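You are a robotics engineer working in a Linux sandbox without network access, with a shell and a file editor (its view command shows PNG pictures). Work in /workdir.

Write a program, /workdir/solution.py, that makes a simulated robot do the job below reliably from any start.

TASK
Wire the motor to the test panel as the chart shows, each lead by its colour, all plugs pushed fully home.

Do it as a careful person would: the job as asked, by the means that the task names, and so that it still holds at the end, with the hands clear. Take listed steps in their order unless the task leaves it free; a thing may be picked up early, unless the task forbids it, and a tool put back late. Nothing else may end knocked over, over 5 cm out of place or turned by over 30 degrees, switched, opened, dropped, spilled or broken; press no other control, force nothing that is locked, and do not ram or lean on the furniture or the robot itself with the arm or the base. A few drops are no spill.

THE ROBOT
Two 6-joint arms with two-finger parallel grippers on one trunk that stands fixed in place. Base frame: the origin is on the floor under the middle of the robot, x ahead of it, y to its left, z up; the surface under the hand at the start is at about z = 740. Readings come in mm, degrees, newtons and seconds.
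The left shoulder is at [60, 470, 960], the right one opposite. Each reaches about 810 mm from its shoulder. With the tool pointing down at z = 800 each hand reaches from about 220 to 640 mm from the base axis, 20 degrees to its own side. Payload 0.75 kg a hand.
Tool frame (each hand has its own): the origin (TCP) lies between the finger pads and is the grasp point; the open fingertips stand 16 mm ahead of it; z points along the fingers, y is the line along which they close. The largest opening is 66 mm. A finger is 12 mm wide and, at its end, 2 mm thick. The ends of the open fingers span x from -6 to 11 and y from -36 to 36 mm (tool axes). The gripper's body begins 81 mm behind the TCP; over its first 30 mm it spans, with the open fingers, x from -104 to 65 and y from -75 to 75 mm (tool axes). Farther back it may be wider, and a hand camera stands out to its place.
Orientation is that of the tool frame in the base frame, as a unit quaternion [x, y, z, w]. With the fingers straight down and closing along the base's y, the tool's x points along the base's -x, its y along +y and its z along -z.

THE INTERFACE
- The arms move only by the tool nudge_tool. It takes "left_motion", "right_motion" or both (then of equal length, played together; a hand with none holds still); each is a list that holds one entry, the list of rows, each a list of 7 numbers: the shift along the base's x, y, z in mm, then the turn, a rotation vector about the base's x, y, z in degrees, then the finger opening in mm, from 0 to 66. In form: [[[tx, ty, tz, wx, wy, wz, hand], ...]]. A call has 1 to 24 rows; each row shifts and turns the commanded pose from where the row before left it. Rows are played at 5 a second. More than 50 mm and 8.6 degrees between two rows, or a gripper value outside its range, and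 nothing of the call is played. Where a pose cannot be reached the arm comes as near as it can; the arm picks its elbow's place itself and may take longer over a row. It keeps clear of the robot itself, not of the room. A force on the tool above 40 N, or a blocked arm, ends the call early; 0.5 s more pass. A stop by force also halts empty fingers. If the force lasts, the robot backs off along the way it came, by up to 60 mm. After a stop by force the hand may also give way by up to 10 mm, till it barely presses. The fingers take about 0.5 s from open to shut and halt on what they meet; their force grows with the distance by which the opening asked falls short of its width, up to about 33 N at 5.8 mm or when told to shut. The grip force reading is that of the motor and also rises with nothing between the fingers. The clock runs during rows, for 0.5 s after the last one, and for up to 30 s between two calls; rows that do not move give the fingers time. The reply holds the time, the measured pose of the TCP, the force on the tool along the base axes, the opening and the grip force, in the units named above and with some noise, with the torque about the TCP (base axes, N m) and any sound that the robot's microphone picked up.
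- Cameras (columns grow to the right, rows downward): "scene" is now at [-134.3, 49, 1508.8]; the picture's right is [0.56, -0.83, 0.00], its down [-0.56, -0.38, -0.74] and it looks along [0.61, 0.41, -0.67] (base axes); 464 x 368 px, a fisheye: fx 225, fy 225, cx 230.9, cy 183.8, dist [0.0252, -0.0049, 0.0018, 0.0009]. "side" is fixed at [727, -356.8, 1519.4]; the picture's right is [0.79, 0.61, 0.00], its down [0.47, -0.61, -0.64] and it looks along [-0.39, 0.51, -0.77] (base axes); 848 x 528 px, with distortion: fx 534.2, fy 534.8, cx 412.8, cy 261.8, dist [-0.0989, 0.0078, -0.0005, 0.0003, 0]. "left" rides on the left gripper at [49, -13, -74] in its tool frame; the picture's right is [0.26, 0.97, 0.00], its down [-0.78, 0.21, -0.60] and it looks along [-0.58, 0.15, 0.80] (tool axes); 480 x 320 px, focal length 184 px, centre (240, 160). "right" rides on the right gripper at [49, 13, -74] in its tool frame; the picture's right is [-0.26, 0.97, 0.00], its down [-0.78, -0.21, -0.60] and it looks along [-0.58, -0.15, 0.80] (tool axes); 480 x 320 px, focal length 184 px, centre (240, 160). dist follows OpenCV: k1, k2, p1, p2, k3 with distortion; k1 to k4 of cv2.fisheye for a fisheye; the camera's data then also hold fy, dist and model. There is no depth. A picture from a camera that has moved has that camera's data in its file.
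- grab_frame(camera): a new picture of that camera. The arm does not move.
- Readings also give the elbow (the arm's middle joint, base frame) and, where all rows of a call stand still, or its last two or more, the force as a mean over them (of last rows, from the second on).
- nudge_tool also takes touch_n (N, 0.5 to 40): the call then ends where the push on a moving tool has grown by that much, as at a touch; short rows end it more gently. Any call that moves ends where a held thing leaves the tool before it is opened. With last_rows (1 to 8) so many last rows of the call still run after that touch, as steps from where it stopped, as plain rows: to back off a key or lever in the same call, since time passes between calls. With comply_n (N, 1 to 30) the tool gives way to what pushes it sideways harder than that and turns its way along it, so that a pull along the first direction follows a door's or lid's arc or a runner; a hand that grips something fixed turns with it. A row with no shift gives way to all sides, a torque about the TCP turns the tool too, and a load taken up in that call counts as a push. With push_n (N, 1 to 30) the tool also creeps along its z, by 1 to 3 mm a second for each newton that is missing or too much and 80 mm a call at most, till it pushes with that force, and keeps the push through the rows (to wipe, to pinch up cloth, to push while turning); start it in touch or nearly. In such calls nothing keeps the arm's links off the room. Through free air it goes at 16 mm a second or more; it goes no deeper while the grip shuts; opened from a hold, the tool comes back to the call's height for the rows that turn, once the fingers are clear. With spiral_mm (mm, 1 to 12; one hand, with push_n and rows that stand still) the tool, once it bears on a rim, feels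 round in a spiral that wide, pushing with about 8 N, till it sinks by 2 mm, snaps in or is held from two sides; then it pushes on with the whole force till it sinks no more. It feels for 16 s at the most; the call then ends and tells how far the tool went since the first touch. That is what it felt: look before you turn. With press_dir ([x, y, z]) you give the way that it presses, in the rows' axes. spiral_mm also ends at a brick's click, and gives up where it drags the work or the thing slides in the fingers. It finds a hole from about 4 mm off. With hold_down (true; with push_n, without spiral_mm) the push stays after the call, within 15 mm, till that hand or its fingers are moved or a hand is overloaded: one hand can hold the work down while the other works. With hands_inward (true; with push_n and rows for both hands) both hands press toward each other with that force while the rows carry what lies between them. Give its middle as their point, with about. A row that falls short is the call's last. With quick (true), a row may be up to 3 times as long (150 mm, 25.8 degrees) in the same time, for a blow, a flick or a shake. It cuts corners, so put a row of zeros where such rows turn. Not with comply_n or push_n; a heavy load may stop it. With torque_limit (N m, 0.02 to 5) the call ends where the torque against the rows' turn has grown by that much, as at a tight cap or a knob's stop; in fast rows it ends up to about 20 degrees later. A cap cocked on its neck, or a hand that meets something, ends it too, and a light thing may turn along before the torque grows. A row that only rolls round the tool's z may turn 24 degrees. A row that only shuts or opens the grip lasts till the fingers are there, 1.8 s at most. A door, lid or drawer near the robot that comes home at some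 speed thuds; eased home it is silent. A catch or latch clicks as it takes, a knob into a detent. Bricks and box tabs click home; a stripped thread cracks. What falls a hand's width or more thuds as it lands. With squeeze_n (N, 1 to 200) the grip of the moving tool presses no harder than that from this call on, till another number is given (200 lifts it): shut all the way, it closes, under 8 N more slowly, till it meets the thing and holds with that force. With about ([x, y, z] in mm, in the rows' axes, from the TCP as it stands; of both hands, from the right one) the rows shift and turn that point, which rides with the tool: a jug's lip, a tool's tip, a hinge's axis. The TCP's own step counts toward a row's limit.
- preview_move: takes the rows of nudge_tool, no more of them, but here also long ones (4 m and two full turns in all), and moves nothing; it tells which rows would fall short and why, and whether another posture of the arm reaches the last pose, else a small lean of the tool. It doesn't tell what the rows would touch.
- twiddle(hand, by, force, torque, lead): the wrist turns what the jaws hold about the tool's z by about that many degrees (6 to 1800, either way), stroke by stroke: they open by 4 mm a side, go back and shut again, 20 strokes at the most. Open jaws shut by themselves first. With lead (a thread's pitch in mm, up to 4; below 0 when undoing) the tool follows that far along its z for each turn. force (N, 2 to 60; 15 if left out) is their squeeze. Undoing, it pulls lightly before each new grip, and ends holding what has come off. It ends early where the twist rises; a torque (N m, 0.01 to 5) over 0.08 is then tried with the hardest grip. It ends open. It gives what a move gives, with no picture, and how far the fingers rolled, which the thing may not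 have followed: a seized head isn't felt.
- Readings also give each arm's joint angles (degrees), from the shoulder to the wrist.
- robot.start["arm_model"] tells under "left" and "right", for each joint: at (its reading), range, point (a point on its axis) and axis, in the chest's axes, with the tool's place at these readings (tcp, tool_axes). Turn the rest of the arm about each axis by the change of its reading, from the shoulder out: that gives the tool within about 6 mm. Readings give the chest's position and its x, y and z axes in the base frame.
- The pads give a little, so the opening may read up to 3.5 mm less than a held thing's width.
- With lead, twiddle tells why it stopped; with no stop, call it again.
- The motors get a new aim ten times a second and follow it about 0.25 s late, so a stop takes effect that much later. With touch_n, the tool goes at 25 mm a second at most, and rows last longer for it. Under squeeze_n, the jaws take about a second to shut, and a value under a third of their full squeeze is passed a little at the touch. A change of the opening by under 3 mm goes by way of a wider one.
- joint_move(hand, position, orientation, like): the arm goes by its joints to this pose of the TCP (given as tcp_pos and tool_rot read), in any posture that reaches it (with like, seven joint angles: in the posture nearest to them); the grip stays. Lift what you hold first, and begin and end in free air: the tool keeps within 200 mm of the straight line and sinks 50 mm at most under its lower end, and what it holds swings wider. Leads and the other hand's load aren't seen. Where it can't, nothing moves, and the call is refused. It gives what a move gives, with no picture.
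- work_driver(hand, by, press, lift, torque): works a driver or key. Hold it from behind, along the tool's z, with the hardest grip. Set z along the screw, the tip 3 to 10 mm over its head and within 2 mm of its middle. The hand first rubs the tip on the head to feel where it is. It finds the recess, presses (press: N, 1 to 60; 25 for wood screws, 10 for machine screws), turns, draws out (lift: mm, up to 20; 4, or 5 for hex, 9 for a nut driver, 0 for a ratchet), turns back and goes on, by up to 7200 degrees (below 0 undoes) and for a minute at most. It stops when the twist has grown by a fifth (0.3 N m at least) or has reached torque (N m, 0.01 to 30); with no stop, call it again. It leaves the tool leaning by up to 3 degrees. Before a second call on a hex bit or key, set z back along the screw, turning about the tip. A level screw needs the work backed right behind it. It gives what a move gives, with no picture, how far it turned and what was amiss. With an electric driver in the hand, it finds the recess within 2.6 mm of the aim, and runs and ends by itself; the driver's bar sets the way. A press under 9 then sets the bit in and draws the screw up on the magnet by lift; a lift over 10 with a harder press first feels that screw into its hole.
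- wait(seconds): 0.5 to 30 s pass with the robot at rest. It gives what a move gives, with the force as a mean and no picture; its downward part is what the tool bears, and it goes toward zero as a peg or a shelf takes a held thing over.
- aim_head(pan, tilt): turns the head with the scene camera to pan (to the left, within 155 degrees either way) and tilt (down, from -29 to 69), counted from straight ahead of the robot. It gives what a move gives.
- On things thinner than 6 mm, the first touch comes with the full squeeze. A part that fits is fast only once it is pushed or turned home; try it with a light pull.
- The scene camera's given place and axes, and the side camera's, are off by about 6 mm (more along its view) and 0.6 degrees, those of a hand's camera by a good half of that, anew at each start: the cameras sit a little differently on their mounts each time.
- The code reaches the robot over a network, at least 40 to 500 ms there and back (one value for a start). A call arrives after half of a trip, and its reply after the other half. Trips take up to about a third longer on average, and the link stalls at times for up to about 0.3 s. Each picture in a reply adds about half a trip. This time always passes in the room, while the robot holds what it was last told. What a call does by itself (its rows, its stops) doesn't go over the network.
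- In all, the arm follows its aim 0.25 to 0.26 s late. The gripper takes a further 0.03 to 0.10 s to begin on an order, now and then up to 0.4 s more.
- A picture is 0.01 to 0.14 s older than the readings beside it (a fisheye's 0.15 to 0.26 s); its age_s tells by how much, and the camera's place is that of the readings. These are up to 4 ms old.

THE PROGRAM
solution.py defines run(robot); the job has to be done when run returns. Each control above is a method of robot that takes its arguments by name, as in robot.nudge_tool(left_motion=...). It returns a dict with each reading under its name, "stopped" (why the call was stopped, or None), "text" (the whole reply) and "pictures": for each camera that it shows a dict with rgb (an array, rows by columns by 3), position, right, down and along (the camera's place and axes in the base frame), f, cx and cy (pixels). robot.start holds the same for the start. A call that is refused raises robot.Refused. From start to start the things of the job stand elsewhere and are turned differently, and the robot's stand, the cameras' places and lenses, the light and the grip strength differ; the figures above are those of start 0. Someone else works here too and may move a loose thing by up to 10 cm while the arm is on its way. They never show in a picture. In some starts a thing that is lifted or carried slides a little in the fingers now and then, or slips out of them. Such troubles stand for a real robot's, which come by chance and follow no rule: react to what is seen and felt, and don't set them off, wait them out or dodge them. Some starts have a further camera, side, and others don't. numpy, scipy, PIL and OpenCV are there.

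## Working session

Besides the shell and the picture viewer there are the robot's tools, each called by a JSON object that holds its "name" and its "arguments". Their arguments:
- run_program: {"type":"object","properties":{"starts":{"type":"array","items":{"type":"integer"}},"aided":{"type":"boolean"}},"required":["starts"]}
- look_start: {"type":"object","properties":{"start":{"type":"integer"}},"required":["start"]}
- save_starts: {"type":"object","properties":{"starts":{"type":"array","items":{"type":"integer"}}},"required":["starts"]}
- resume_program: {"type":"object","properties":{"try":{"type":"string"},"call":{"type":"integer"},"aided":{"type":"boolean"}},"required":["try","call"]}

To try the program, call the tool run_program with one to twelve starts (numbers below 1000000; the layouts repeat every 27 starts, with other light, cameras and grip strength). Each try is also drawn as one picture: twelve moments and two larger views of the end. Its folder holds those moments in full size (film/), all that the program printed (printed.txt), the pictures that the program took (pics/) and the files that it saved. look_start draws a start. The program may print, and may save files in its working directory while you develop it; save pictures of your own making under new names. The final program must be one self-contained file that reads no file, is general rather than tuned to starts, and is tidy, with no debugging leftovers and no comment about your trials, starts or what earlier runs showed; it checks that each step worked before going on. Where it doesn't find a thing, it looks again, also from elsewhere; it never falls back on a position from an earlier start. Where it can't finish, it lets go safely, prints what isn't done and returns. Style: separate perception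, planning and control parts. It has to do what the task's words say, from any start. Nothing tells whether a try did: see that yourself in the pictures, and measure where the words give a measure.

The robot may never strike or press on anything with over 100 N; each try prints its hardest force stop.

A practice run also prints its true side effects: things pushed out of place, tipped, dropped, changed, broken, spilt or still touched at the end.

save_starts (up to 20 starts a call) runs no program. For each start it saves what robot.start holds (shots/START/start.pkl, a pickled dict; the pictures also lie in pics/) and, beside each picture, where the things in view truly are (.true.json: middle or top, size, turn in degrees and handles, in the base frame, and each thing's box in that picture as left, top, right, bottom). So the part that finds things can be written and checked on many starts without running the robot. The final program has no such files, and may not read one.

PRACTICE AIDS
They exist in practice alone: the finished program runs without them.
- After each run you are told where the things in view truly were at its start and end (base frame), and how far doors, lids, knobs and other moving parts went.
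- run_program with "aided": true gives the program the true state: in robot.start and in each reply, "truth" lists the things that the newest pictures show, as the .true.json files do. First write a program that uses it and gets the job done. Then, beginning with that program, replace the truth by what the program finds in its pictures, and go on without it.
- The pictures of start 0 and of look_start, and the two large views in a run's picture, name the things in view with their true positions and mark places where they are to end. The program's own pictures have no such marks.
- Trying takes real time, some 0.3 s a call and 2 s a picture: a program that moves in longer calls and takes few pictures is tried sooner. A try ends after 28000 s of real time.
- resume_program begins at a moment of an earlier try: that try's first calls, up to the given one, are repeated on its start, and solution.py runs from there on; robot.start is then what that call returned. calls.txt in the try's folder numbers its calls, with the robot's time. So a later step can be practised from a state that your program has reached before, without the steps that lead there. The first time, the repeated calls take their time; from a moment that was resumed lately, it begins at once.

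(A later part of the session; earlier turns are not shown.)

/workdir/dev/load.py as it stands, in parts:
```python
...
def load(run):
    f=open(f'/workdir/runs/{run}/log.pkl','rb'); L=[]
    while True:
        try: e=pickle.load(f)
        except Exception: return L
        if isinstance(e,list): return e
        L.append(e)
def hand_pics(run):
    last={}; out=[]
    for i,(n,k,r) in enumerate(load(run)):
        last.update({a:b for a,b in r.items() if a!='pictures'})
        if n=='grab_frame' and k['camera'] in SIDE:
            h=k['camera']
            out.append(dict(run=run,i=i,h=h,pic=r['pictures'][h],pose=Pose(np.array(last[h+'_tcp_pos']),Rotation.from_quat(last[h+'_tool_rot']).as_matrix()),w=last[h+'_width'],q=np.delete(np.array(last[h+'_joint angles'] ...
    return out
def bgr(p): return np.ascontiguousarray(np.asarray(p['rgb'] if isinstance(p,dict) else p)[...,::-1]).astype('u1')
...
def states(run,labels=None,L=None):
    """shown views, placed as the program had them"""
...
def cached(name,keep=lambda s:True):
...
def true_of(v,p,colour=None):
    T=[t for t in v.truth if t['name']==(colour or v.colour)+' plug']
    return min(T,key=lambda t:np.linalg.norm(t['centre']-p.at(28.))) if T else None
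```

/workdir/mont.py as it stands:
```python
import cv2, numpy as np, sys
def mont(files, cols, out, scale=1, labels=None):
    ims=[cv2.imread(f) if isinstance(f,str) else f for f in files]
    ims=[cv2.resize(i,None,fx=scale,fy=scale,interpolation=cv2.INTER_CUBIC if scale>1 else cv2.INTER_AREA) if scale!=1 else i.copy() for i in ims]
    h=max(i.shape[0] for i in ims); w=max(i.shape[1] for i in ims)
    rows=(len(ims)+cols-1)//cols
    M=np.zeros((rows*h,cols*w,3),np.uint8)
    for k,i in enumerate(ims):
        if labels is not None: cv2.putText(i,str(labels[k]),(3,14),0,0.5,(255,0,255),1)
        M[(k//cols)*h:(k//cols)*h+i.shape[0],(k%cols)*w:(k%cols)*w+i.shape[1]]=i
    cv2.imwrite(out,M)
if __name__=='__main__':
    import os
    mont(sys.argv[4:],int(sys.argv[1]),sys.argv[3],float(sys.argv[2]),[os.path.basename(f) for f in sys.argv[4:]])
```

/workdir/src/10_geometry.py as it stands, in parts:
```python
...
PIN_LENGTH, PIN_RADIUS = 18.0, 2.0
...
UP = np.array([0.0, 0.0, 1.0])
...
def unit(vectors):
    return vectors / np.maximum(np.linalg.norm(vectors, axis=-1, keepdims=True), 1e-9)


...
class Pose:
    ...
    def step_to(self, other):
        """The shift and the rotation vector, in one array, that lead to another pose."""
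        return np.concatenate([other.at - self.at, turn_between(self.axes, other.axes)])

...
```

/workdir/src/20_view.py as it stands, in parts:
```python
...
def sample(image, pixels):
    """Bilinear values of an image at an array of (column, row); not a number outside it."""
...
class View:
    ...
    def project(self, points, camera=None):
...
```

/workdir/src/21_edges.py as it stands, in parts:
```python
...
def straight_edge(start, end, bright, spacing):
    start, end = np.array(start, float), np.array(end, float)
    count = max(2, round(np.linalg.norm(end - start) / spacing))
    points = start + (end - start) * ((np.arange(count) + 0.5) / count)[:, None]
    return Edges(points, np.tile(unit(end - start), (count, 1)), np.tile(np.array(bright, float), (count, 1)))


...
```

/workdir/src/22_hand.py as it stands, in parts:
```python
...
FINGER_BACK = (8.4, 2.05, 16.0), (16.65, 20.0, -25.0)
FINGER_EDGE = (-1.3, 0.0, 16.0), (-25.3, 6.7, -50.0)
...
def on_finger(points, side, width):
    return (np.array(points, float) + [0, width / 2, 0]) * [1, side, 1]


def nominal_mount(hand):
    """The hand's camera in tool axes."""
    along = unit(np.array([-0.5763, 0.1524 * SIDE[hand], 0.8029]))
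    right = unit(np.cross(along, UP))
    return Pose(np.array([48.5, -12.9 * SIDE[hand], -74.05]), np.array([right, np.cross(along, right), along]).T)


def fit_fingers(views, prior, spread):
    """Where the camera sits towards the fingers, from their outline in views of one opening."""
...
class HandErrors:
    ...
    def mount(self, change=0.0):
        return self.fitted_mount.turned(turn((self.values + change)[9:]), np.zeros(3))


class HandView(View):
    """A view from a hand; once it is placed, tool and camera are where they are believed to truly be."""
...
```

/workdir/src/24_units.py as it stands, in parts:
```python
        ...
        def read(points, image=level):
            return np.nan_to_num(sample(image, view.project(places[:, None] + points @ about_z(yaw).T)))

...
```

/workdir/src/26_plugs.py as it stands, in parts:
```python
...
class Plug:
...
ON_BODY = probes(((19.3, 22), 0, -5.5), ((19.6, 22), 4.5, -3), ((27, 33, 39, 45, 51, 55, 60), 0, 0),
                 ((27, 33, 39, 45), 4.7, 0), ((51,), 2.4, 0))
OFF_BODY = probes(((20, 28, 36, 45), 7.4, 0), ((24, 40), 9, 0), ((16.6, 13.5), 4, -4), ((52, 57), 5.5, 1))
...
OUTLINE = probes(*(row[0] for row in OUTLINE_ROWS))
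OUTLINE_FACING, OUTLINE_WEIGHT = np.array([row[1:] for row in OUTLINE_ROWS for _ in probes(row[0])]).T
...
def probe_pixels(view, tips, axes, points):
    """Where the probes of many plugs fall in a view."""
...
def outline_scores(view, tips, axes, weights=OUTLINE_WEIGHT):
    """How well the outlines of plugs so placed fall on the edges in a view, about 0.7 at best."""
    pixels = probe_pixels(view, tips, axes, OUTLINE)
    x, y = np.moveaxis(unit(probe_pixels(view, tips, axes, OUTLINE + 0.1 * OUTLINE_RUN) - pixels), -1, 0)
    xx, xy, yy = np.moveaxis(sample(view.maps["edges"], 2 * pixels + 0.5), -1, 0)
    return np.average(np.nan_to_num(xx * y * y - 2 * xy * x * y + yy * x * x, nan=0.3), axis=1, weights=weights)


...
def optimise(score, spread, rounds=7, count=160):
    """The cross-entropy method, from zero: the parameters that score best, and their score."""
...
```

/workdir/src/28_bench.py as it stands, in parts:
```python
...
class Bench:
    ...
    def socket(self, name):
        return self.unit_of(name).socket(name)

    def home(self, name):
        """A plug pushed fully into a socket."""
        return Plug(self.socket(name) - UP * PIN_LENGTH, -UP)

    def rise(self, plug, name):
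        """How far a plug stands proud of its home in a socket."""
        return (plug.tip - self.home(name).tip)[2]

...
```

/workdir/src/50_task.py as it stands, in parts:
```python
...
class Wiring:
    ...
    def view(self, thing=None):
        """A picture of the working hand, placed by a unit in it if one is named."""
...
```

```bash
cd /workdir && cat > dev/t67.py <<'E'
exec(open('/workdir/dev/load.py').read())
import re
def fitB(view,colour,mouth,lean,low):
    away=unit((mouth-view.camera.at)*[1,1,0]); side=np.cross(UP,away)
    spread=np.array([4,lean,0.04,0.7])
    def model(t):
        axes=unit(t[:,1:2]*away+t[:,2:3]*side-UP)
        return mouth+t[:,3:]*side+axes*np.clip(PIN_LENGTH-2+t[:,:1],3,PIN_LENGTH+4),axes
    def match(t):
        tips,axes=model(t)
        on,off=(np.nan_to_num(sample(view.colours[colour],probe_pixels(view,tips,axes,g)),nan=.4).mean(axis=1) for g in (ON_BODY,OFF_BODY))
        return .45*(on-off)+.55*outline_scores(view,tips,axes,OUTLINE_WEIGHT*(OUTLINE[:,0]>=low))
    f,_=optimise(lambda t:match(t)-.004*((t/spread)[:,1:]**2).sum(axis=1),1.5*spread,rounds=8,count=200)
    p=Plug(*(q[0] for q in model(f[None])),match(f[None])[0]); return (p.tip-mouth)[2]+PIN_LENGTH,p.score
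k=int(sys.argv[1]); out=[]; N={}
for v in cached('stand2',lambda s:s['run']>='018' and s['n']%2==k and s['truth'] or s['run']<'016' and s['n']%2==k and any(796.5<t['centre'][2]<805 and t['name']==s['colour']+' plug' and t.get('tilt',0)<15 for t in s['truth'])):
    s=v.label[6:]; m=v.bench.socket(s); T=true_of(v,v.bench.home(s))
    if not T or np.linalg.norm((T['centre']-m)[:2])>25: continue
    if v.run not in N: N[v.run]=open(f'/workdir/runs/{v.run}/notes.txt').read()
    good=re.search(r'\[%d \S+ +fit \w+ (\w+)'%v.n,N[v.run])
    out.append(dict(run=v.run,n=v.n,s=s,c=v.colour,z=T['centre'][2],w=v.width,good=bool(good and good[1]=='True'),old=(v.bench.rise(v.plugs[0],s),v.plugs[0].score),a=fitB(v,v.colour,m,.003,18),b=fitB(v,v.colour,m,.003,20)))
pickle.dump(out,open(f'/workdir/tmp/rise{k}.pkl','wb'))
E
export OMP_NUM_THREADS=1; (python3 dev/t67.py 0 & python3 dev/t67.py 1; wait); cat > dev/t68.py <<'E'
import pickle,numpy as np
O=sum((pickle.load(open(f'/workdir/tmp/rise{k}.pkl','rb')) for k in (0,1)),[])
for near in (1,0):
  for good in (1,0):
    for e in ('old','a','b'):
        x=[o[e][0] for o in O if o['z']<796 and (o['w']<40)==near and o['good']==good]
        if x: print('near' if near else 'far','good' if good else 'bad',e,len(x),np.percentile(x,[0,1,5,25,50,75,95,99,100]).round(1))
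for o in sorted(O,key=lambda o:(o['run'],o['n'])):
    if o['z']>796: print(o['run'],o['n'],o['s'],o['c'],o['z'],o['w']<40,o['good'],*['%.1f(%.2f)'%o[e] for e in ('old','a','b')])
E
python3 dev/t68.py
```

```text
near good old 330 [-2.  -2.  -1.9 -1.3 -0.5 -0.1  0.8  1.2  7.3]
near good a 330 [-1.4 -1.3 -1.1 -0.8 -0.5 -0.2  1.   1.4  7.6]
near good b 330 [-1.2 -0.8 -0.5 -0.2  0.   0.4  1.   1.5  9.3]
near bad old 20 [-2.  -1.6  0.1  1.2  1.5  2.2  3.8  5.1  5.5]
near bad a 20 [-1.9 -1.5  0.2  1.1  1.6  1.9  3.9  5.4  5.7]
near bad b 20 [-1.6 -1.2  0.4  1.3  1.6  2.4  3.9  5.6  6. ]
far good old 386 [-2.  -2.  -2.  -1.9 -1.9 -1.8  0.9  2.7  4.1]
far good a 386 [-2.6 -2.4 -1.9 -1.   0.3  0.9  1.5  2.1  3.5]
far good b 386 [-2.  -1.1 -0.7  0.   0.4  0.7  1.6  3.4  3.8]
far bad old 3 [2.3 2.3 2.3 2.3 2.3 3.4 4.3 4.5 4.5]
far bad a 3 [2.2 2.2 2.2 2.3 2.4 2.5 2.5 2.6 2.6]
far bad b 3 [2.7 2.7 2.7 2.8 2.8 3.1 3.2 3.3 3.3]
014_start0 328 LAMP IN yellow 797.0 True True 2.1(0.76) 2.3(0.75) 2.4(0.75)
014_start0 446 LAMP IN yellow 797.0 False True -1.0(0.57) 1.7(0.63) 3.3(0.62)
014_start0 447 LAMP IN yellow 797.0 False True -2.0(0.61) 1.8(0.64) 3.6(0.62)
014_start0 457 LAMP IN yellow 797.0 False True 1.3(0.67) 1.6(0.65) 1.2(0.62)
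014_start0 458 LAMP IN yellow 797.0 False True 1.6(0.67) 1.8(0.64) 3.7(0.64)
014_start2 264 LAMP IN yellow 798.0 True True 3.5(0.68) 3.6(0.68) 3.7(0.70)
014_start2 451 LAMP IN yellow 798.0 False True 2.7(0.71) 3.3(0.69) 4.4(0.70)
014_start2 452 LAMP IN yellow 798.0 False True 2.9(0.70) 3.4(0.69) 4.5(0.71)
014_start2 462 LAMP IN yellow 798.0 False True 2.7(0.69) 3.3(0.68) 4.5(0.67)
014_start2 463 LAMP IN yellow 798.0 False True 2.8(0.68) 3.2(0.67) 4.8(0.68)
014_start5 560 FIELD IN blue 798.0 True True 2.6(0.65) 2.7(0.64) 2.5(0.66)
014_start5 571 FIELD IN blue 798.0 False True 3.4(0.59) 3.2(0.59) 3.1(0.65)
014_start5 572 FIELD IN blue 798.0 False True 2.7(0.60) 2.7(0.59) 2.6(0.66)
014_start5 582 FIELD IN blue 798.0 False True 3.1(0.60) 3.1(0.60) 3.1(0.66)
014_start5 583 FIELD IN blue 798.0 False True 2.7(0.58) 2.5(0.58) 2.5(0.65)
014_start6 375 LAMP IN yellow 799.0 True True 4.2(0.69) 4.6(0.68) 4.7(0.69)
014_start6 598 LAMP IN yellow 799.0 False True 3.6(0.65) 4.3(0.58) 6.7(0.61)
014_start6 599 LAMP IN yellow 799.0 False True 3.5(0.65) 4.2(0.58) 6.7(0.60)
014_start6 603 LAMP IN yellow 799.0 False False 4.9(0.60) 5.0(0.59) 4.7(0.60)
014_start6 605 LAMP IN yellow 799.0 True True 2.4(0.48) 0.7(0.50) 2.2(0.48)
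014_start6 607 LAMP IN yellow 799.0 True True 2.2(0.70) 2.0(0.70) 2.0(0.70)
014_start6 678 LAMP IN yellow 799.0 False True 4.0(0.65) 4.0(0.64) 4.1(0.62)
014_start6 679 LAMP IN yellow 799.0 False True 4.0(0.65) 4.2(0.64) 3.9(0.62)
015_start11 224 LAMP OUT blue 800.0 True True 5.1(0.69) 5.2(0.69) 5.2(0.73)
015_start11 420 LAMP OUT blue 800.0 False True -2.0(0.41) -2.1(0.41) 1.6(0.40)
015_start11 427 LAMP OUT blue 800.0 True True 5.3(0.56) 5.5(0.56) 7.6(0.59)
015_start14 232 LAMP OUT blue 797.0 True True 1.5(0.60) 1.9(0.58) 2.0(0.61)
015_start14 383 LAMP OUT blue 797.0 False True 1.2(0.63) 2.0(0.61) 2.2(0.61)
015_start15 307 LAMP IN yellow 797.0 True True 1.5(0.68) 1.7(0.68) 1.7(0.66)
015_start15 392 LAMP IN yellow 797.0 False True -2.0(0.62) 1.3(0.65) 1.2(0.61)
019_start2702 370 LAMP IN yellow 799.0 True True 3.5(0.76) 3.6(0.76) 3.6(0.77)
019_start2702 469 LAMP IN yellow 799.0 False True 7.9(0.71) 4.4(0.68) 4.5(0.72)
019_start2702 477 LAMP IN yellow 799.0 True True 3.6(0.63) 3.6(0.63) 3.7(0.67)
019_start2706 578 LAMP OUT blue 805.0 False True 9.7(0.58) 11.5(0.57) 11.8(0.60)
019_start2706 586 LAMP OUT blue 805.0 True True 10.5(0.68) 10.9(0.67) 11.1(0.68)
019_start2706 670 LAMP OUT blue 804.0 False True 8.4(0.61) 10.2(0.59) 10.3(0.62)
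019_start2706 678 LAMP OUT blue 804.0 True True 9.2(0.69) 9.6(0.68) 9.9(0.68)
020_start2704 391 LAMP OUT blue 804.0 False True 9.6(0.60) 10.2(0.59) 10.3(0.63)
020_start2704 402 LAMP OUT blue 804.0 True True 9.8(0.65) 9.9(0.64) 10.1(0.66)
020_start2705 131 FIELD OUT green 798.0 True True 2.6(0.60) 3.2(0.61) 3.3(0.64)
020_start2705 159 FIELD OUT green 798.0 True True 2.7(0.64) 3.0(0.63) 3.3(0.64)
022_start8111 237 ROTOR OUT black 798.0 True True -0.8(0.46) -0.8(0.46) 3.0(0.48)
022_start8111 460 ROTOR OUT black 798.0 False True -1.9(0.51) -1.3(0.50) 2.2(0.51)
```

```bash
cd /workdir && sed -n 75,170p src/24_units.py; cat src/22_hand.py; python3 - <<'E'
import pickle,numpy as np
O=sum((pickle.load(open(f'/workdir/tmp/rise{k}.pkl','rb')) for k in (0,1)),[])
for o in sorted(O,key=lambda o:(o['run'],o['n'])):
    if o['z']<=796 and (o['b'][0]>1.7 or o['b'][1]<.42): print(o['run'],o['n'],o['s'],o['c'],o['z'],'near' if o['w']<40 else 'far',o['good'],*['%.1f(%.2f)'%o[e] for e in ('old','b')])
E
```

```text
class UnitFit:
    camera: Pose              # where the camera truly is, if the unit stands where it is thought to
    spread: np.ndarray
    rings: dict               # socket: how much of its ring shows, from 0 to 1
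    support: float            # the number of edge points that agree
    in_view: int              # and of those that might
    good = False  # dev

    def agrees(self, share):
        return self.support > max(36, share * self.in_view) and max(self.rings.values(), default=1) > 0.35

    @property
    def absent(self):
        return self.support < 0.38 * self.in_view or max(self.rings.values(), default=1) < 0.18


def fit_unit(view, thing, free, spread):
    """Lines the model of a unit up with a hand's view of it; None where too little of it is in view."""
    edges, straight = unit_edges(thing, view.camera.at, free)
    image, names = view.masked(view.rgb[..., 0]), [name for name in thing.sockets if name in free]
    in_view = np.isfinite(sample(image, view.project(edges.points))).sum()
    if in_view < 36:
        return None
    starts = [np.zeros(3)]
    for place, name in itertools.product(ring_candidates(view, thing), names):
        by = thing.socket(name) - place
        if by @ np.linalg.solve(spread[:3, :3], by) < 36 and min(np.linalg.norm(by - old) for old in starts) > 2:
            starts.append(by)

    def merit(fit):
        strayed = view.camera.step_to(fit[0])
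        return fit[1].sum() + fit[1][straight:].sum() - strayed @ np.linalg.solve(spread, strayed) / 2

    schedules = (12, 8, 5, 3, 2, 1.5, 1.5), (5, 5, 5, 3, 3, 2, 1.5, 1.5), (2.5, 2, 2, 1.5, 1.5)
    camera, agreement, left = max((align_camera(view, image, edges, view.camera, spread, reaches, view.camera.shifted(by))
                                   for by in starts for reaches in schedules), key=merit)
    shown = np.isfinite(sample(image, view.project(edges.points, camera)))
    rings = {name: agrees.mean() for name, agrees, seen
             in zip(names, agreement[straight:].reshape(-1, 20), shown[straight:].reshape(-1, 20)) if seen.mean() > 0.7}
    return UnitFit(camera, left, rings, agreement.sum(), shown.sum())


class Calibration:
    """A Kalman filter over where the units stand and over the errors of both hands."""

    SLOTS = {"panel": slice(0, 3), "motor": slice(3, 6), "left": slice(6, 18), "right": slice(18, 30)}
    PLAY = np.array([0.15, 0.15, 0.18, 0.4, 0.3, 0.4])        # of each joint, anew in each view
    # Ever wider tries of a fit: a factor on the play, how far the unit may have moved, and the share of it that must agree.
    TRIES = {"panel": ((1, 0, 0.4), (10, 0, 0.55)), "motor": ((1, 0.5, 0.48), (10, 0.5, 0.57), (1, 10, 0.57))}

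    def __init__(self):
        self.errors = {hand: HandErrors(hand) for hand in SIDE}
        self.covariance = np.diag(np.concatenate([np.ones(6), HandErrors.SPREAD, HandErrors.SPREAD]) ** 2)

    def doubt(self, thing, shift, twist):
        slot = self.SLOTS[thing.name]
        self.covariance[slot, slot] += np.diag(np.square([shift, shift, twist]))

    def observe(self, view, thing, free):
        """Fits a unit in a view; a good fit improves the filter and places the view exactly."""
        errors = self.errors[view.hand]
        view.place(errors)
        by_error = np.array([view.camera.step_to(errors.true_pose(view.reading, nudge).carry(errors.mount(nudge))) * 10
                             for nudge in np.eye(12) / 10]).T
        effect = np.zeros((6, len(self.covariance)))
        effect[:, self.SLOTS[view.hand]] = by_error
        effect[:, self.SLOTS[thing.name]] = -np.array(
            [*np.eye(6)[:2], [*np.radians(np.cross(UP, view.camera.at - thing.pose.at)), *UP]]).T
        noise = by_error[:, :6] * self.PLAY ** 2 @ by_error[:, :6].T + np.diag(np.square([0.5, 0.5, 0.5, 0.1, 0.1, 0.1]))
        before, fits = self.covariance.copy(), []
        for wider, shift, share in self.TRIES[thing.name]:
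            self.doubt(thing, shift, shift / 2)
            spread = effect @ self.covariance @ effect.T + wider * noise
            fits.append(fit_unit(view, thing, free, spread))
            if fits[-1] and fits[-1].agrees(share):
                self._update(view, thing, fits[-1], effect, spread)
                return fits[-1]
        self.covariance = before
        return fits[0]

    def _update(self, view, thing, fit, effect, spread):
        errors, gain = self.errors[view.hand], self.covariance @ effect.T @ np.linalg.inv(spread)
        change = gain @ view.camera.step_to(fit.camera)
        self.covariance -= gain @ (spread - fit.spread) @ gain.T
        errors.values += change[self.SLOTS[view.hand]]
        relative = thing.pose.inverse().carry(fit.camera)
        x, y, yaw = change[self.SLOTS[thing.name]]
        thing.pose = Pose(thing.pose.at + [x, y, 0], about_z(yaw) @ thing.pose.axes)
        view.camera, view.mount = thing.pose.carry(relative), errors.mount()
        view.tool = view.camera.carry(view.mount.inverse())
        fit.good = True  # dev


# ======================================================================================
# Perception: the hand's own fingers
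# ======================================================================================

# A finger in tool axes, y counted outward from its pad.
FINGER_BACK = (8.4, 2.05, 16.0), (16.65, 20.0, -25.0)
FINGER_EDGE = (-1.3, 0.0, 16.0), (-25.3, 6.7, -50.0)
FINGER_BLADE = [(8.4, 0, 16), (8.4, 2, 16), (-1.3, 0, 16), (19.7, 26.6, -40), (19.7, 5, -40), (-26, 6.7, -52)]
FINGER_ROOT = [(x, y, z) for x, z in ((16, -32), (23, -39), (27.5, -46), (27, -52), (20, -70), (-26, -52), (-24, -70))
               for y in (5.5, 27)]
PINCH = np.array([3.4, 0.0, 12.0])        # the middle of the patch by which the pads hold a plug
WIDE, NARROW = 66.0, 12.0                 # the openings at which the fingers are measured


def on_finger(points, side, width):
    return (np.array(points, float) + [0, width / 2, 0]) * [1, side, 1]


def nominal_mount(hand):
    """The hand's camera in tool axes."""
    along = unit(np.array([-0.5763, 0.1524 * SIDE[hand], 0.8029]))
    right = unit(np.cross(along, UP))
    return Pose(np.array([48.5, -12.9 * SIDE[hand], -74.05]), np.array([right, np.cross(along, right), along]).T)


def fit_fingers(views, prior, spread):
    """Where the camera sits towards the fingers, from their outline in views of one opening."""
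    image, width = np.mean([view.grey for view in views], axis=0), np.mean([view.width for view in views])
    outlines = [straight_edge(*on_finger(line, side, width), bright, 3.0)[1:last]
                for side in (1, -1)
                for line, bright, last in ((FINGER_BACK, (1, side, 1), 11), (FINGER_EDGE, (0, -side, 0), 22))]
    edges, covariance = sum(outlines[1:], outlines[0]), np.diag(np.square(spread))
    fits = [align_camera(views[0], image, edges, prior, covariance, reaches, prior.shifted(by * spread[:3]))
            for by in grid([-1.1, 0, 1.1], [-0.9, 0, 0.9], [-0.9, 0.9]) for reaches in ((12, 8, 4, 2, 1.5, 1.5), (3, 2, 1.5, 1.5))]
    return max(fits, key=lambda fit: fit[1].sum())[0]


class HandErrors:
    """How far a hand and its camera truly are from where the robot reads them."""

    # The offsets of the six joints, the shift of the shoulder, and the turn of the camera about the fingertips.
    SPREAD = np.array([1.0, 0.4, 0.6, 2.5, 1.5, 3.0, 1.2, 1.5, 2.0, 0.25, 0.25, 0.25])

    def __init__(self, hand):
        self.kinematics, self.values, self.fitted_mount = KINEMATICS[hand], np.zeros(12), nominal_mount(hand)
        self.centre = np.zeros(3)         # how far off the middle of their wide opening the fingers shut

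    def measure_fingers(self, wide_views, narrow_views):
        wide = fit_fingers(wide_views, self.fitted_mount, [3.5, 3.5, 3.5, 0.3, 0.3, 0.3])
        self.fitted_mount = fit_fingers(narrow_views, wide, [0.1, 2.5, 0.1, 0.01, 0.01, 0.01])
        self.centre = wide.at - self.fitted_mount.at

    def true_pose(self, reading, change=0.0):
        values = self.values + change
        pose = self.kinematics.pose(self.kinematics.joints(reading) + values[:6])
        return pose.shifted(values[6:9] + pose.axes @ self.centre)

    def reading_of(self, pose):
        joints = self.kinematics.joints(pose.shifted(-self.values[6:9] - pose.axes @ self.centre))
        return self.kinematics.pose(joints - self.values[:6])

    def mount(self, change=0.0):
        return self.fitted_mount.turned(turn((self.values + change)[9:]), np.zeros(3))


class HandView(View):
    """A view from a hand; once it is placed, tool and camera are where they are believed to truly be."""

    def __init__(self, picture, hand, width):
        super().__init__(picture)
        self.hand, self.width, self.colours, self.maps = hand, width, {}, {}
        self.mount = nominal_mount(hand)
        self.tool = self.reading = self.camera.carry(self.mount.inverse())
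        self.fingers = None

    def place(self, errors):
        self.tool, self.mount = errors.true_pose(self.reading), errors.mount()
        self.camera, fingers = self.tool.carry(self.mount), np.zeros(self.grey.shape, np.uint8)
        middle = errors.centre * (NARROW - self.width) / (WIDE - NARROW)
        for part, side in itertools.product((FINGER_BLADE, FINGER_ROOT), (1, -1)):
            fill_hull(fingers, self.project(on_finger(part, side, self.width) + middle, self.mount))
        self.fingers = cv2.dilate(fingers, np.ones((3, 3), np.uint8)) > 0

    def masked(self, image):
        image = image.astype(np.float32)
        image[self.fingers] = np.nan
        return image

    def cover(self, points):
        """The pixels that a convex body covers, even where it reaches behind the camera."""
        between = np.concatenate([np.linspace(a, b, 25) for a, b in itertools.combinations(points, 2)])
        between, mask = between[self.camera.to_local(between)[:, 2] > 10], np.zeros(self.grey.shape, np.uint8)
        if len(between):
            fill_hull(mask, self.project(between))
        return mask > 0
015_start15 386 AMMETER OUT yellow 796.0 near False 3.0(0.74) 3.2(0.71)
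015_start15 388 AMMETER OUT yellow 796.0 far True 1.0(0.69) 2.1(0.66)
018_start2712 449 AMMETER OUT yellow 795.0 near False 1.6(0.69) 2.8(0.70)
018_start2712 456 LAMP IN yellow 795.0 far True 0.9(0.69) 1.7(0.66)
018_start2712 495 SUPPLY LIVE red 795.0 far False 4.5(0.59) 2.7(0.60)
018_start2714 523 AMMETER OUT yellow 795.0 near False 3.7(0.77) 3.8(0.76)
018_start2716 534 AMMETER OUT yellow 795.0 near False 2.2(0.70) 2.6(0.70)
019_start2703 484 ROTOR OUT black 795.0 far True 3.6(0.45) 1.9(0.47)
019_start2703 492 ROTOR OUT black 795.0 near True -1.9(0.52) 6.9(0.46)
019_start2704 414 AMMETER OUT yellow 795.0 near False 1.7(0.70) 2.1(0.72)
019_start2704 429 FIELD OUT green 795.0 far True -0.0(0.50) 2.3(0.54)
019_start2705 435 ROTOR IN green 795.0 far True -2.0(0.58) 3.8(0.58)
019_start2705 437 FIELD OUT green 795.0 far True -2.0(0.52) 1.8(0.48)
019_start2706 475 LAMP IN yellow 795.0 far True -2.0(0.60) 1.9(0.60)
019_start2706 578 LAMP IN yellow 795.0 far True -2.0(0.56) 3.4(0.57)
020_start2704 399 FIELD OUT green 795.0 far True -1.9(0.47) 2.6(0.49)
021_start2702 436 LAMP IN yellow 795.0 far True 2.7(0.64) 1.8(0.65)
021_start2724 721 AMMETER OUT yellow 795.0 near False 5.5(0.66) 6.0(0.63)
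021_start2725 505 LAMP IN yellow 795.0 far True -2.0(0.47) 3.5(0.45)
021_start2725 507 ROTOR IN green 795.0 far True 0.6(0.54) 3.7(0.57)
021_start2725 507 ROTOR OUT black 795.0 far True 4.1(0.55) 3.4(0.53)
021_start2727 454 LAMP IN yellow 795.0 far True -2.0(0.53) 2.9(0.50)
021_start2729 439 LAMP IN yellow 795.0 far True 1.6(0.61) 2.0(0.61)
021_start2732 383 ROTOR IN green 795.0 far True -2.0(0.56) 3.5(0.58)
022_start8109 505 AMMETER OUT yellow 795.0 near False 3.7(0.75) 3.4(0.76)
022_start8110 403 ROTOR IN green 795.0 far False 2.3(0.53) 2.8(0.51)
022_start8110 403 ROTOR OUT black 795.0 far False 2.3(0.41) 3.3(0.38)
022_start8111 452 AMMETER OUT yellow 795.0 near False 2.6(0.67) 2.4(0.71)
022_start8112 353 SUPPLY NEUTRAL black 795.0 near False 1.5(0.67) 1.8(0.64)
022_start8112 395 LAMP IN yellow 795.0 far True 0.9(0.61) 2.5(0.59)
022_start8113 452 AMMETER OUT yellow 795.0 near False 2.4(0.70) 2.3(0.71)
022_start8114 473 LAMP OUT blue 795.0 far True -1.9(0.54) 2.5(0.56)
022_start8116 434 SUPPLY NEUTRAL black 795.0 near True 7.3(0.50) 9.3(0.53)
```

```bash
cd /workdir && cat dev/t55.py dev/t57.py; grep -h "hold w" runs/021_start2724/notes.txt | sed 's/  */ /g' | cut -c1-70 | head -8;  grep -h "hold w" runs/022_start2724/notes.txt | sed 's/  */ /g' | cut -c1-70 | head -8; cat > dev/t69.py <<'E'
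exec(open('/workdir/dev/load.py').read())
for run in ('021_start2724','022_start2724'):
    k=0
    for v in states(run,['hold']):
        if v.hand=='left':
            print(run,v.n,v.width,v.mount.at,fit_fingers([v],v.mount,[0.1,2.5,0.1,.01,.01,.01]).at); k+=1
            if k==1: cv2.imwrite(f'/workdir/tmp/{run}.png',bgr(v.rgb))
            if k>6: break
    P=[p for p in hand_pics(run) if p['h']=='left' and p['w']>60][:5]
    print('wide',fit_fingers([HandView(p['pic'],'left',p['w']) for p in P],nominal_mount('left'),[3.5]*3+[.3]*3).at)
    cv2.imwrite(f'/workdir/tmp/{run}w.png',bgr(np.mean([p['pic']['rgb'] for p in P],axis=0)))
cv2.imwrite('/workdir/tmp/a.png',np.vstack([np.hstack([cv2.imread(f'/workdir/tmp/{r}{w}.png') for w in ('','w')]) for r in ('021_start2724','022_start2724')]))
E
python3 dev/t69.py
```

```text
exec(open('/workdir/dev/load.py').read())
run=sys.argv[1]; ims=[]; k=0
for v in states(run):
    if v.hand!=sys.argv[2] or v.n>int(sys.argv[3]): continue
    o=[]
    for side in (1,-1):
        for line, bright, last in ((FINGER_BACK, (1, side, 1), 11), (FINGER_EDGE, (0, -side, 0), 22)):
            e=straight_edge(*on_finger(line, side, v.width), bright, 3.0)[1:last]; px=v.project(e.points,v.mount)
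            n=unit(v.project(e.points+.1*e.along,v.mount)-px)[:,::-1]*[1,-1]; n*=np.sign(np.sum(n*(v.project(e.points+.1*e.bright,v.mount)-px),1,keepdims=True))
            off,st=find_edges(v.grey,px,n,8); o.append(np.median(off[-8:]))
    k+=1
    if k%2==0 or v.label=='hold': print(v.n,v.label[:6],'%.1f'%v.width,np.array(o),nominal_mount(v.hand).step_to(v.mount))
exec(open('/workdir/dev/load.py').read())
D=pickle.load(open('/workdir/tmp/mounts.pkl','rb')); R=[]
for (s,hand),E in D.items():
    if len(E['hold'])<2: continue
    e=HandErrors(hand); e.measure_fingers(*[[HandView(p,hand,w) for p,w in E[k]] for k in('cal','hold')]); R.append(e.centre)
    if np.abs(e.centre).max()>.3: print(s,hand,e.centre)
print(np.median(R,0),np.percentile(np.abs(R),90,0))
[92 152s] hold w 10.5 tip [25.3 3.2 36. ] slant 49.5->57.5 along -2.6 
[97 163s] hold w 10.5 tip [25.7 3.2 35.7] slant 57.5->56.5 along 0.1 a
[99 166s] hold w 10.5 tip [24.8 3.4 36.8] slant 56.5->53.1 along -0.1 
[133 217s] hold w 10.5 tip [33.5 2.8 20.7] slant 88.8->82.5 along -0.7
[137 225s] hold w 10.5 tip [36. 1.3 5.9] slant 82.5->105.5 along 0.6 a
[160 260s] hold w 10.4 tip [28.6 3.4 30.6] slant 50.4->55.0 along -4.6
[165 271s] hold w 10.5 tip [29.5 3. 30.7] slant 55.0->59.2 along 0.8 a
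[167 274s] hold w 10.5 tip [32.9 2.5 23.3] slant 59.2->73.4 along -0.8
[62 83s] hold w 10.4 tip [33. 1.4 31.1] slant 61.7->65.0 along 1.0 acr
[66 93s] hold w 10.4 tip [33. 1.1 31.4] slant 65.0->65.7 along 0.1 acr
[95 136s] hold w 10.4 tip [35.5 0.6 -0.9] slant 107.7->108.6 along -0.
[118 167s] hold w 10.5 tip [27.8 0. 35.8] slant 49.8->46.5 along -0.5 
[122 177s] hold w 10.5 tip [27.5 -0. 36.1] slant 46.5->46.1 along 0.0 
[151 214s] hold w 10.5 tip [35. 0. 31.] slant 56.5->59.3 along -0.1 ac
[156 226s] hold w 10.5 tip [36.6 0.3 28.4] slant 59.3->64.1 along 0.0 
[158 229s] hold w 10.5 tip [35.3 0.1 30.8] slant 64.1->60.8 along -0.1
021_start2724 92 10.5 [ 46.85 -11.88 -70.74] [ 46.66 -13.68 -70.81]
021_start2724 97 10.5 [ 46.93 -11.79 -70.7 ] [ 46.89 -13.75 -70.72]
021_start2724 99 10.5 [ 46.99 -11.7  -70.67] [ 46.94 -13.68 -70.69]
021_start2724 133 10.5 [ 46.9  -11.83 -70.71] [ 46.71 -13.72 -70.79]
021_start2724 137 10.5 [ 46.9  -11.83 -70.71] [ 46.8  -13.83 -70.75]
021_start2724 160 10.4 [ 46.88 -11.81 -70.73] [ 46.66 -13.56 -70.81]
021_start2724 165 10.5 [ 46.89 -11.79 -70.73] [ 46.76 -13.71 -70.78]
wide [ 46.95 -11.43 -70.74]
022_start2724 62 10.4 [ 48.58 -15.33 -77.71] [ 48.56 -15.4  -77.71]
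022_start2724 66 10.4 [ 48.55 -15.3  -77.73] [ 48.57 -15.4  -77.73]
022_start2724 95 10.4 [ 48.58 -15.36 -77.7 ] [ 48.55 -15.52 -77.71]
022_start2724 118 10.5 [ 48.6  -15.34 -77.69] [ 48.59 -15.51 -77.7 ]
022_start2724 122 10.5 [ 48.61 -15.34 -77.68] [ 48.57 -15.51 -77.7 ]
022_start2724 319 10.5 [ 48.68 -15.33 -77.64] [ 48.66 -15.47 -77.65]
022_start2724 323 10.5 [ 48.73 -15.33 -77.61] [ 48.69 -15.47 -77.62]
wide [ 48.79 -15.47 -77.54]
```

View /workdir/tmp/a.png

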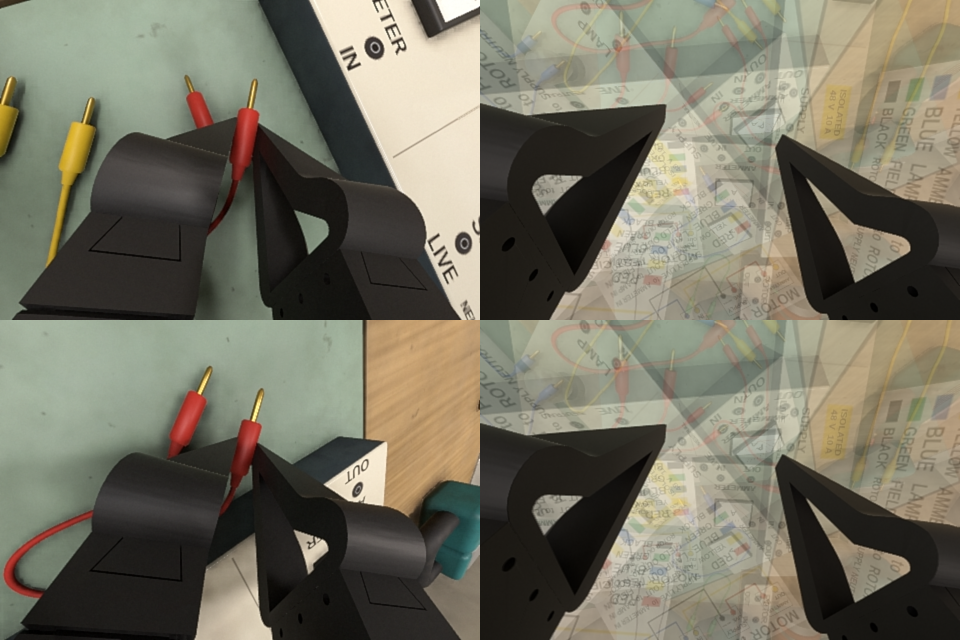

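```bash
cd /workdir && cat src/21_edges.py; cat > dev/t70.py <<'E'
exec(open('/workdir/dev/load.py').read())
ims=[]
for run in ('021_start2724','022_start2724'):
    P=[p for p in hand_pics(run) if p['h']=='left' and p['w']>60][:5]; print([p['w'] for p in P])
    V=[HandView(p['pic'],'left',p['w']) for p in P]; m=fit_fingers(V,nominal_mount('left'),[3.5]*3+[.3]*3); print(nominal_mount('left').step_to(m))
    im=cv2.resize(bgr(255*(np.mean([p['pic']['rgb'] for p in P],axis=0)/255)**.6),None,fx=3,fy=3,interpolation=cv2.INTER_CUBIC)
    for side in (1,-1):
        for line, bright, last in ((FINGER_BACK, (1, side, 1), 11), (FINGER_EDGE, (0, -side, 0), 22)):
            e=straight_edge(*on_finger(line, side, np.mean([v.width for v in V])), bright, 3.0)[1:last]
            for u in (V[0].project(e.points,m)+.5)*3-.5: cv2.circle(im,tuple(np.round(u).astype(int)),2,(255,0,255),-1)
    ims.append(im[240:800,200:1250])
cv2.imwrite('/workdir/tmp/a.png',np.vstack(ims))
E
python3 dev/t70.py
```

```text
@dataclass
class Edges:
    """Points on the outlines of a model, with the way each outline runs and the side that is the brighter."""
    points: np.ndarray
    along: np.ndarray
    bright: np.ndarray

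    def __add__(self, other):
        return Edges(*(np.concatenate(pair) for pair in zip(vars(self).values(), vars(other).values())))

    def __getitem__(self, chosen):
        return Edges(self.points[chosen], self.along[chosen], self.bright[chosen])

    def placed(self, pose):
        return Edges(pose.to_world(self.points), self.along @ pose.axes.T, self.bright @ pose.axes.T)


def straight_edge(start, end, bright, spacing):
    start, end = np.array(start, float), np.array(end, float)
    count = max(2, round(np.linalg.norm(end - start) / spacing))
    points = start + (end - start) * ((np.arange(count) + 0.5) / count)[:, None]
    return Edges(points, np.tile(unit(end - start), (count, 1)), np.tile(np.array(bright, float), (count, 1)))


def round_edge(centre, radius, count):
    out = np.array([about_z(angle)[:, 0] for angle in np.arange(count) * 360 / count])
    return Edges(centre + out * radius, np.cross(UP, out), out)


def find_edges(image, pixels, normals, reach):
    """Where along each normal, within reach, the image brightens most steeply: (offset, steepness)."""
    steps = np.arange(-reach - 1.5, reach + 1.51, 0.5)
    profile = sample(image, pixels[:, None] + normals[:, None] * steps[:, None])
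    rise = np.nan_to_num(profile[:, 4:] - profile[:, :-4])
    peaks = (rise[:, 1:-1] >= rise[:, :-2]) & (rise[:, 1:-1] > rise[:, 2:])
    best = (peaks * rise[:, 1:-1] * (1 - 0.4 * (steps[3:-3] / reach) ** 2)).argmax(axis=1)
    rows = np.arange(len(best))
    before, top, after = (rise[rows, best + k] for k in range(3))
    offsets = steps[3:-3][best] + np.clip(0.25 * (after - before) / (2 * top - before - after + 1e-6), -0.25, 0.25)
    return offsets, top * peaks[rows, best] / (np.nan_to_num(profile[rows, best + 5]) + 20)


def align_camera(view, image, edges, prior, spread, reaches, start=None):
    """Moves a camera until the model's edges fall on those of the image.

    spread is the covariance of the prior's shift and turn.  Gives the camera, how well each edge point
    agrees, from 0 to 1, and the covariance that is left.
    """
    camera, stiffness = start or prior, np.linalg.inv(spread)
    for reach in reaches:
        pixels = view.project(edges.points, camera)
        normals = unit(view.project(edges.points + 0.1 * edges.along, camera) - pixels)[:, ::-1] * [1, -1]
        towards = view.project(edges.points + 0.1 * edges.bright, camera) - pixels
        normals *= np.sign(np.sum(normals * towards, axis=1, keepdims=True))
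        offsets, steepness = find_edges(image, pixels, normals, reach)
        local = camera.to_local(edges.points)
        depth = np.maximum(local[:, 2:], 1.0)
        slope = np.hstack([normals, -np.sum(normals * local[:, :2], axis=1, keepdims=True) / depth])
        slope = slope * view.focal / depth @ camera.axes.T
        jacobian = np.hstack([-slope, np.radians(np.cross(slope, edges.points - camera.at))])
        strayed = prior.step_to(camera)
        change, clear = np.zeros(6), soft_step(steepness, 0.08, 0.08)
        for tolerance in (reach, reach / 2, reach / 3):
            agreement = clear / (1 + ((offsets - jacobian @ change) / tolerance) ** 2) ** 2
            weighted = jacobian.T * agreement / (0.4 * reach) ** 2
            change = np.linalg.solve(weighted @ jacobian + stiffness, weighted @ offsets - stiffness @ strayed)
        camera = Pose(camera.at + change[:3], turn(change[3:]) @ camera.axes)
    return camera, agreement, np.linalg.inv(weighted @ jacobian + stiffness)
[66.0, 66.0, 66.0, 66.0, 66.0]
[-1.55  1.47  3.31 -0.04 -0.13  0.63]
[66.0, 65.5, 65.6, 66.0, 66.0]
[ 0.29 -2.57 -3.49 -0.23 -0.12 -0.29]
```

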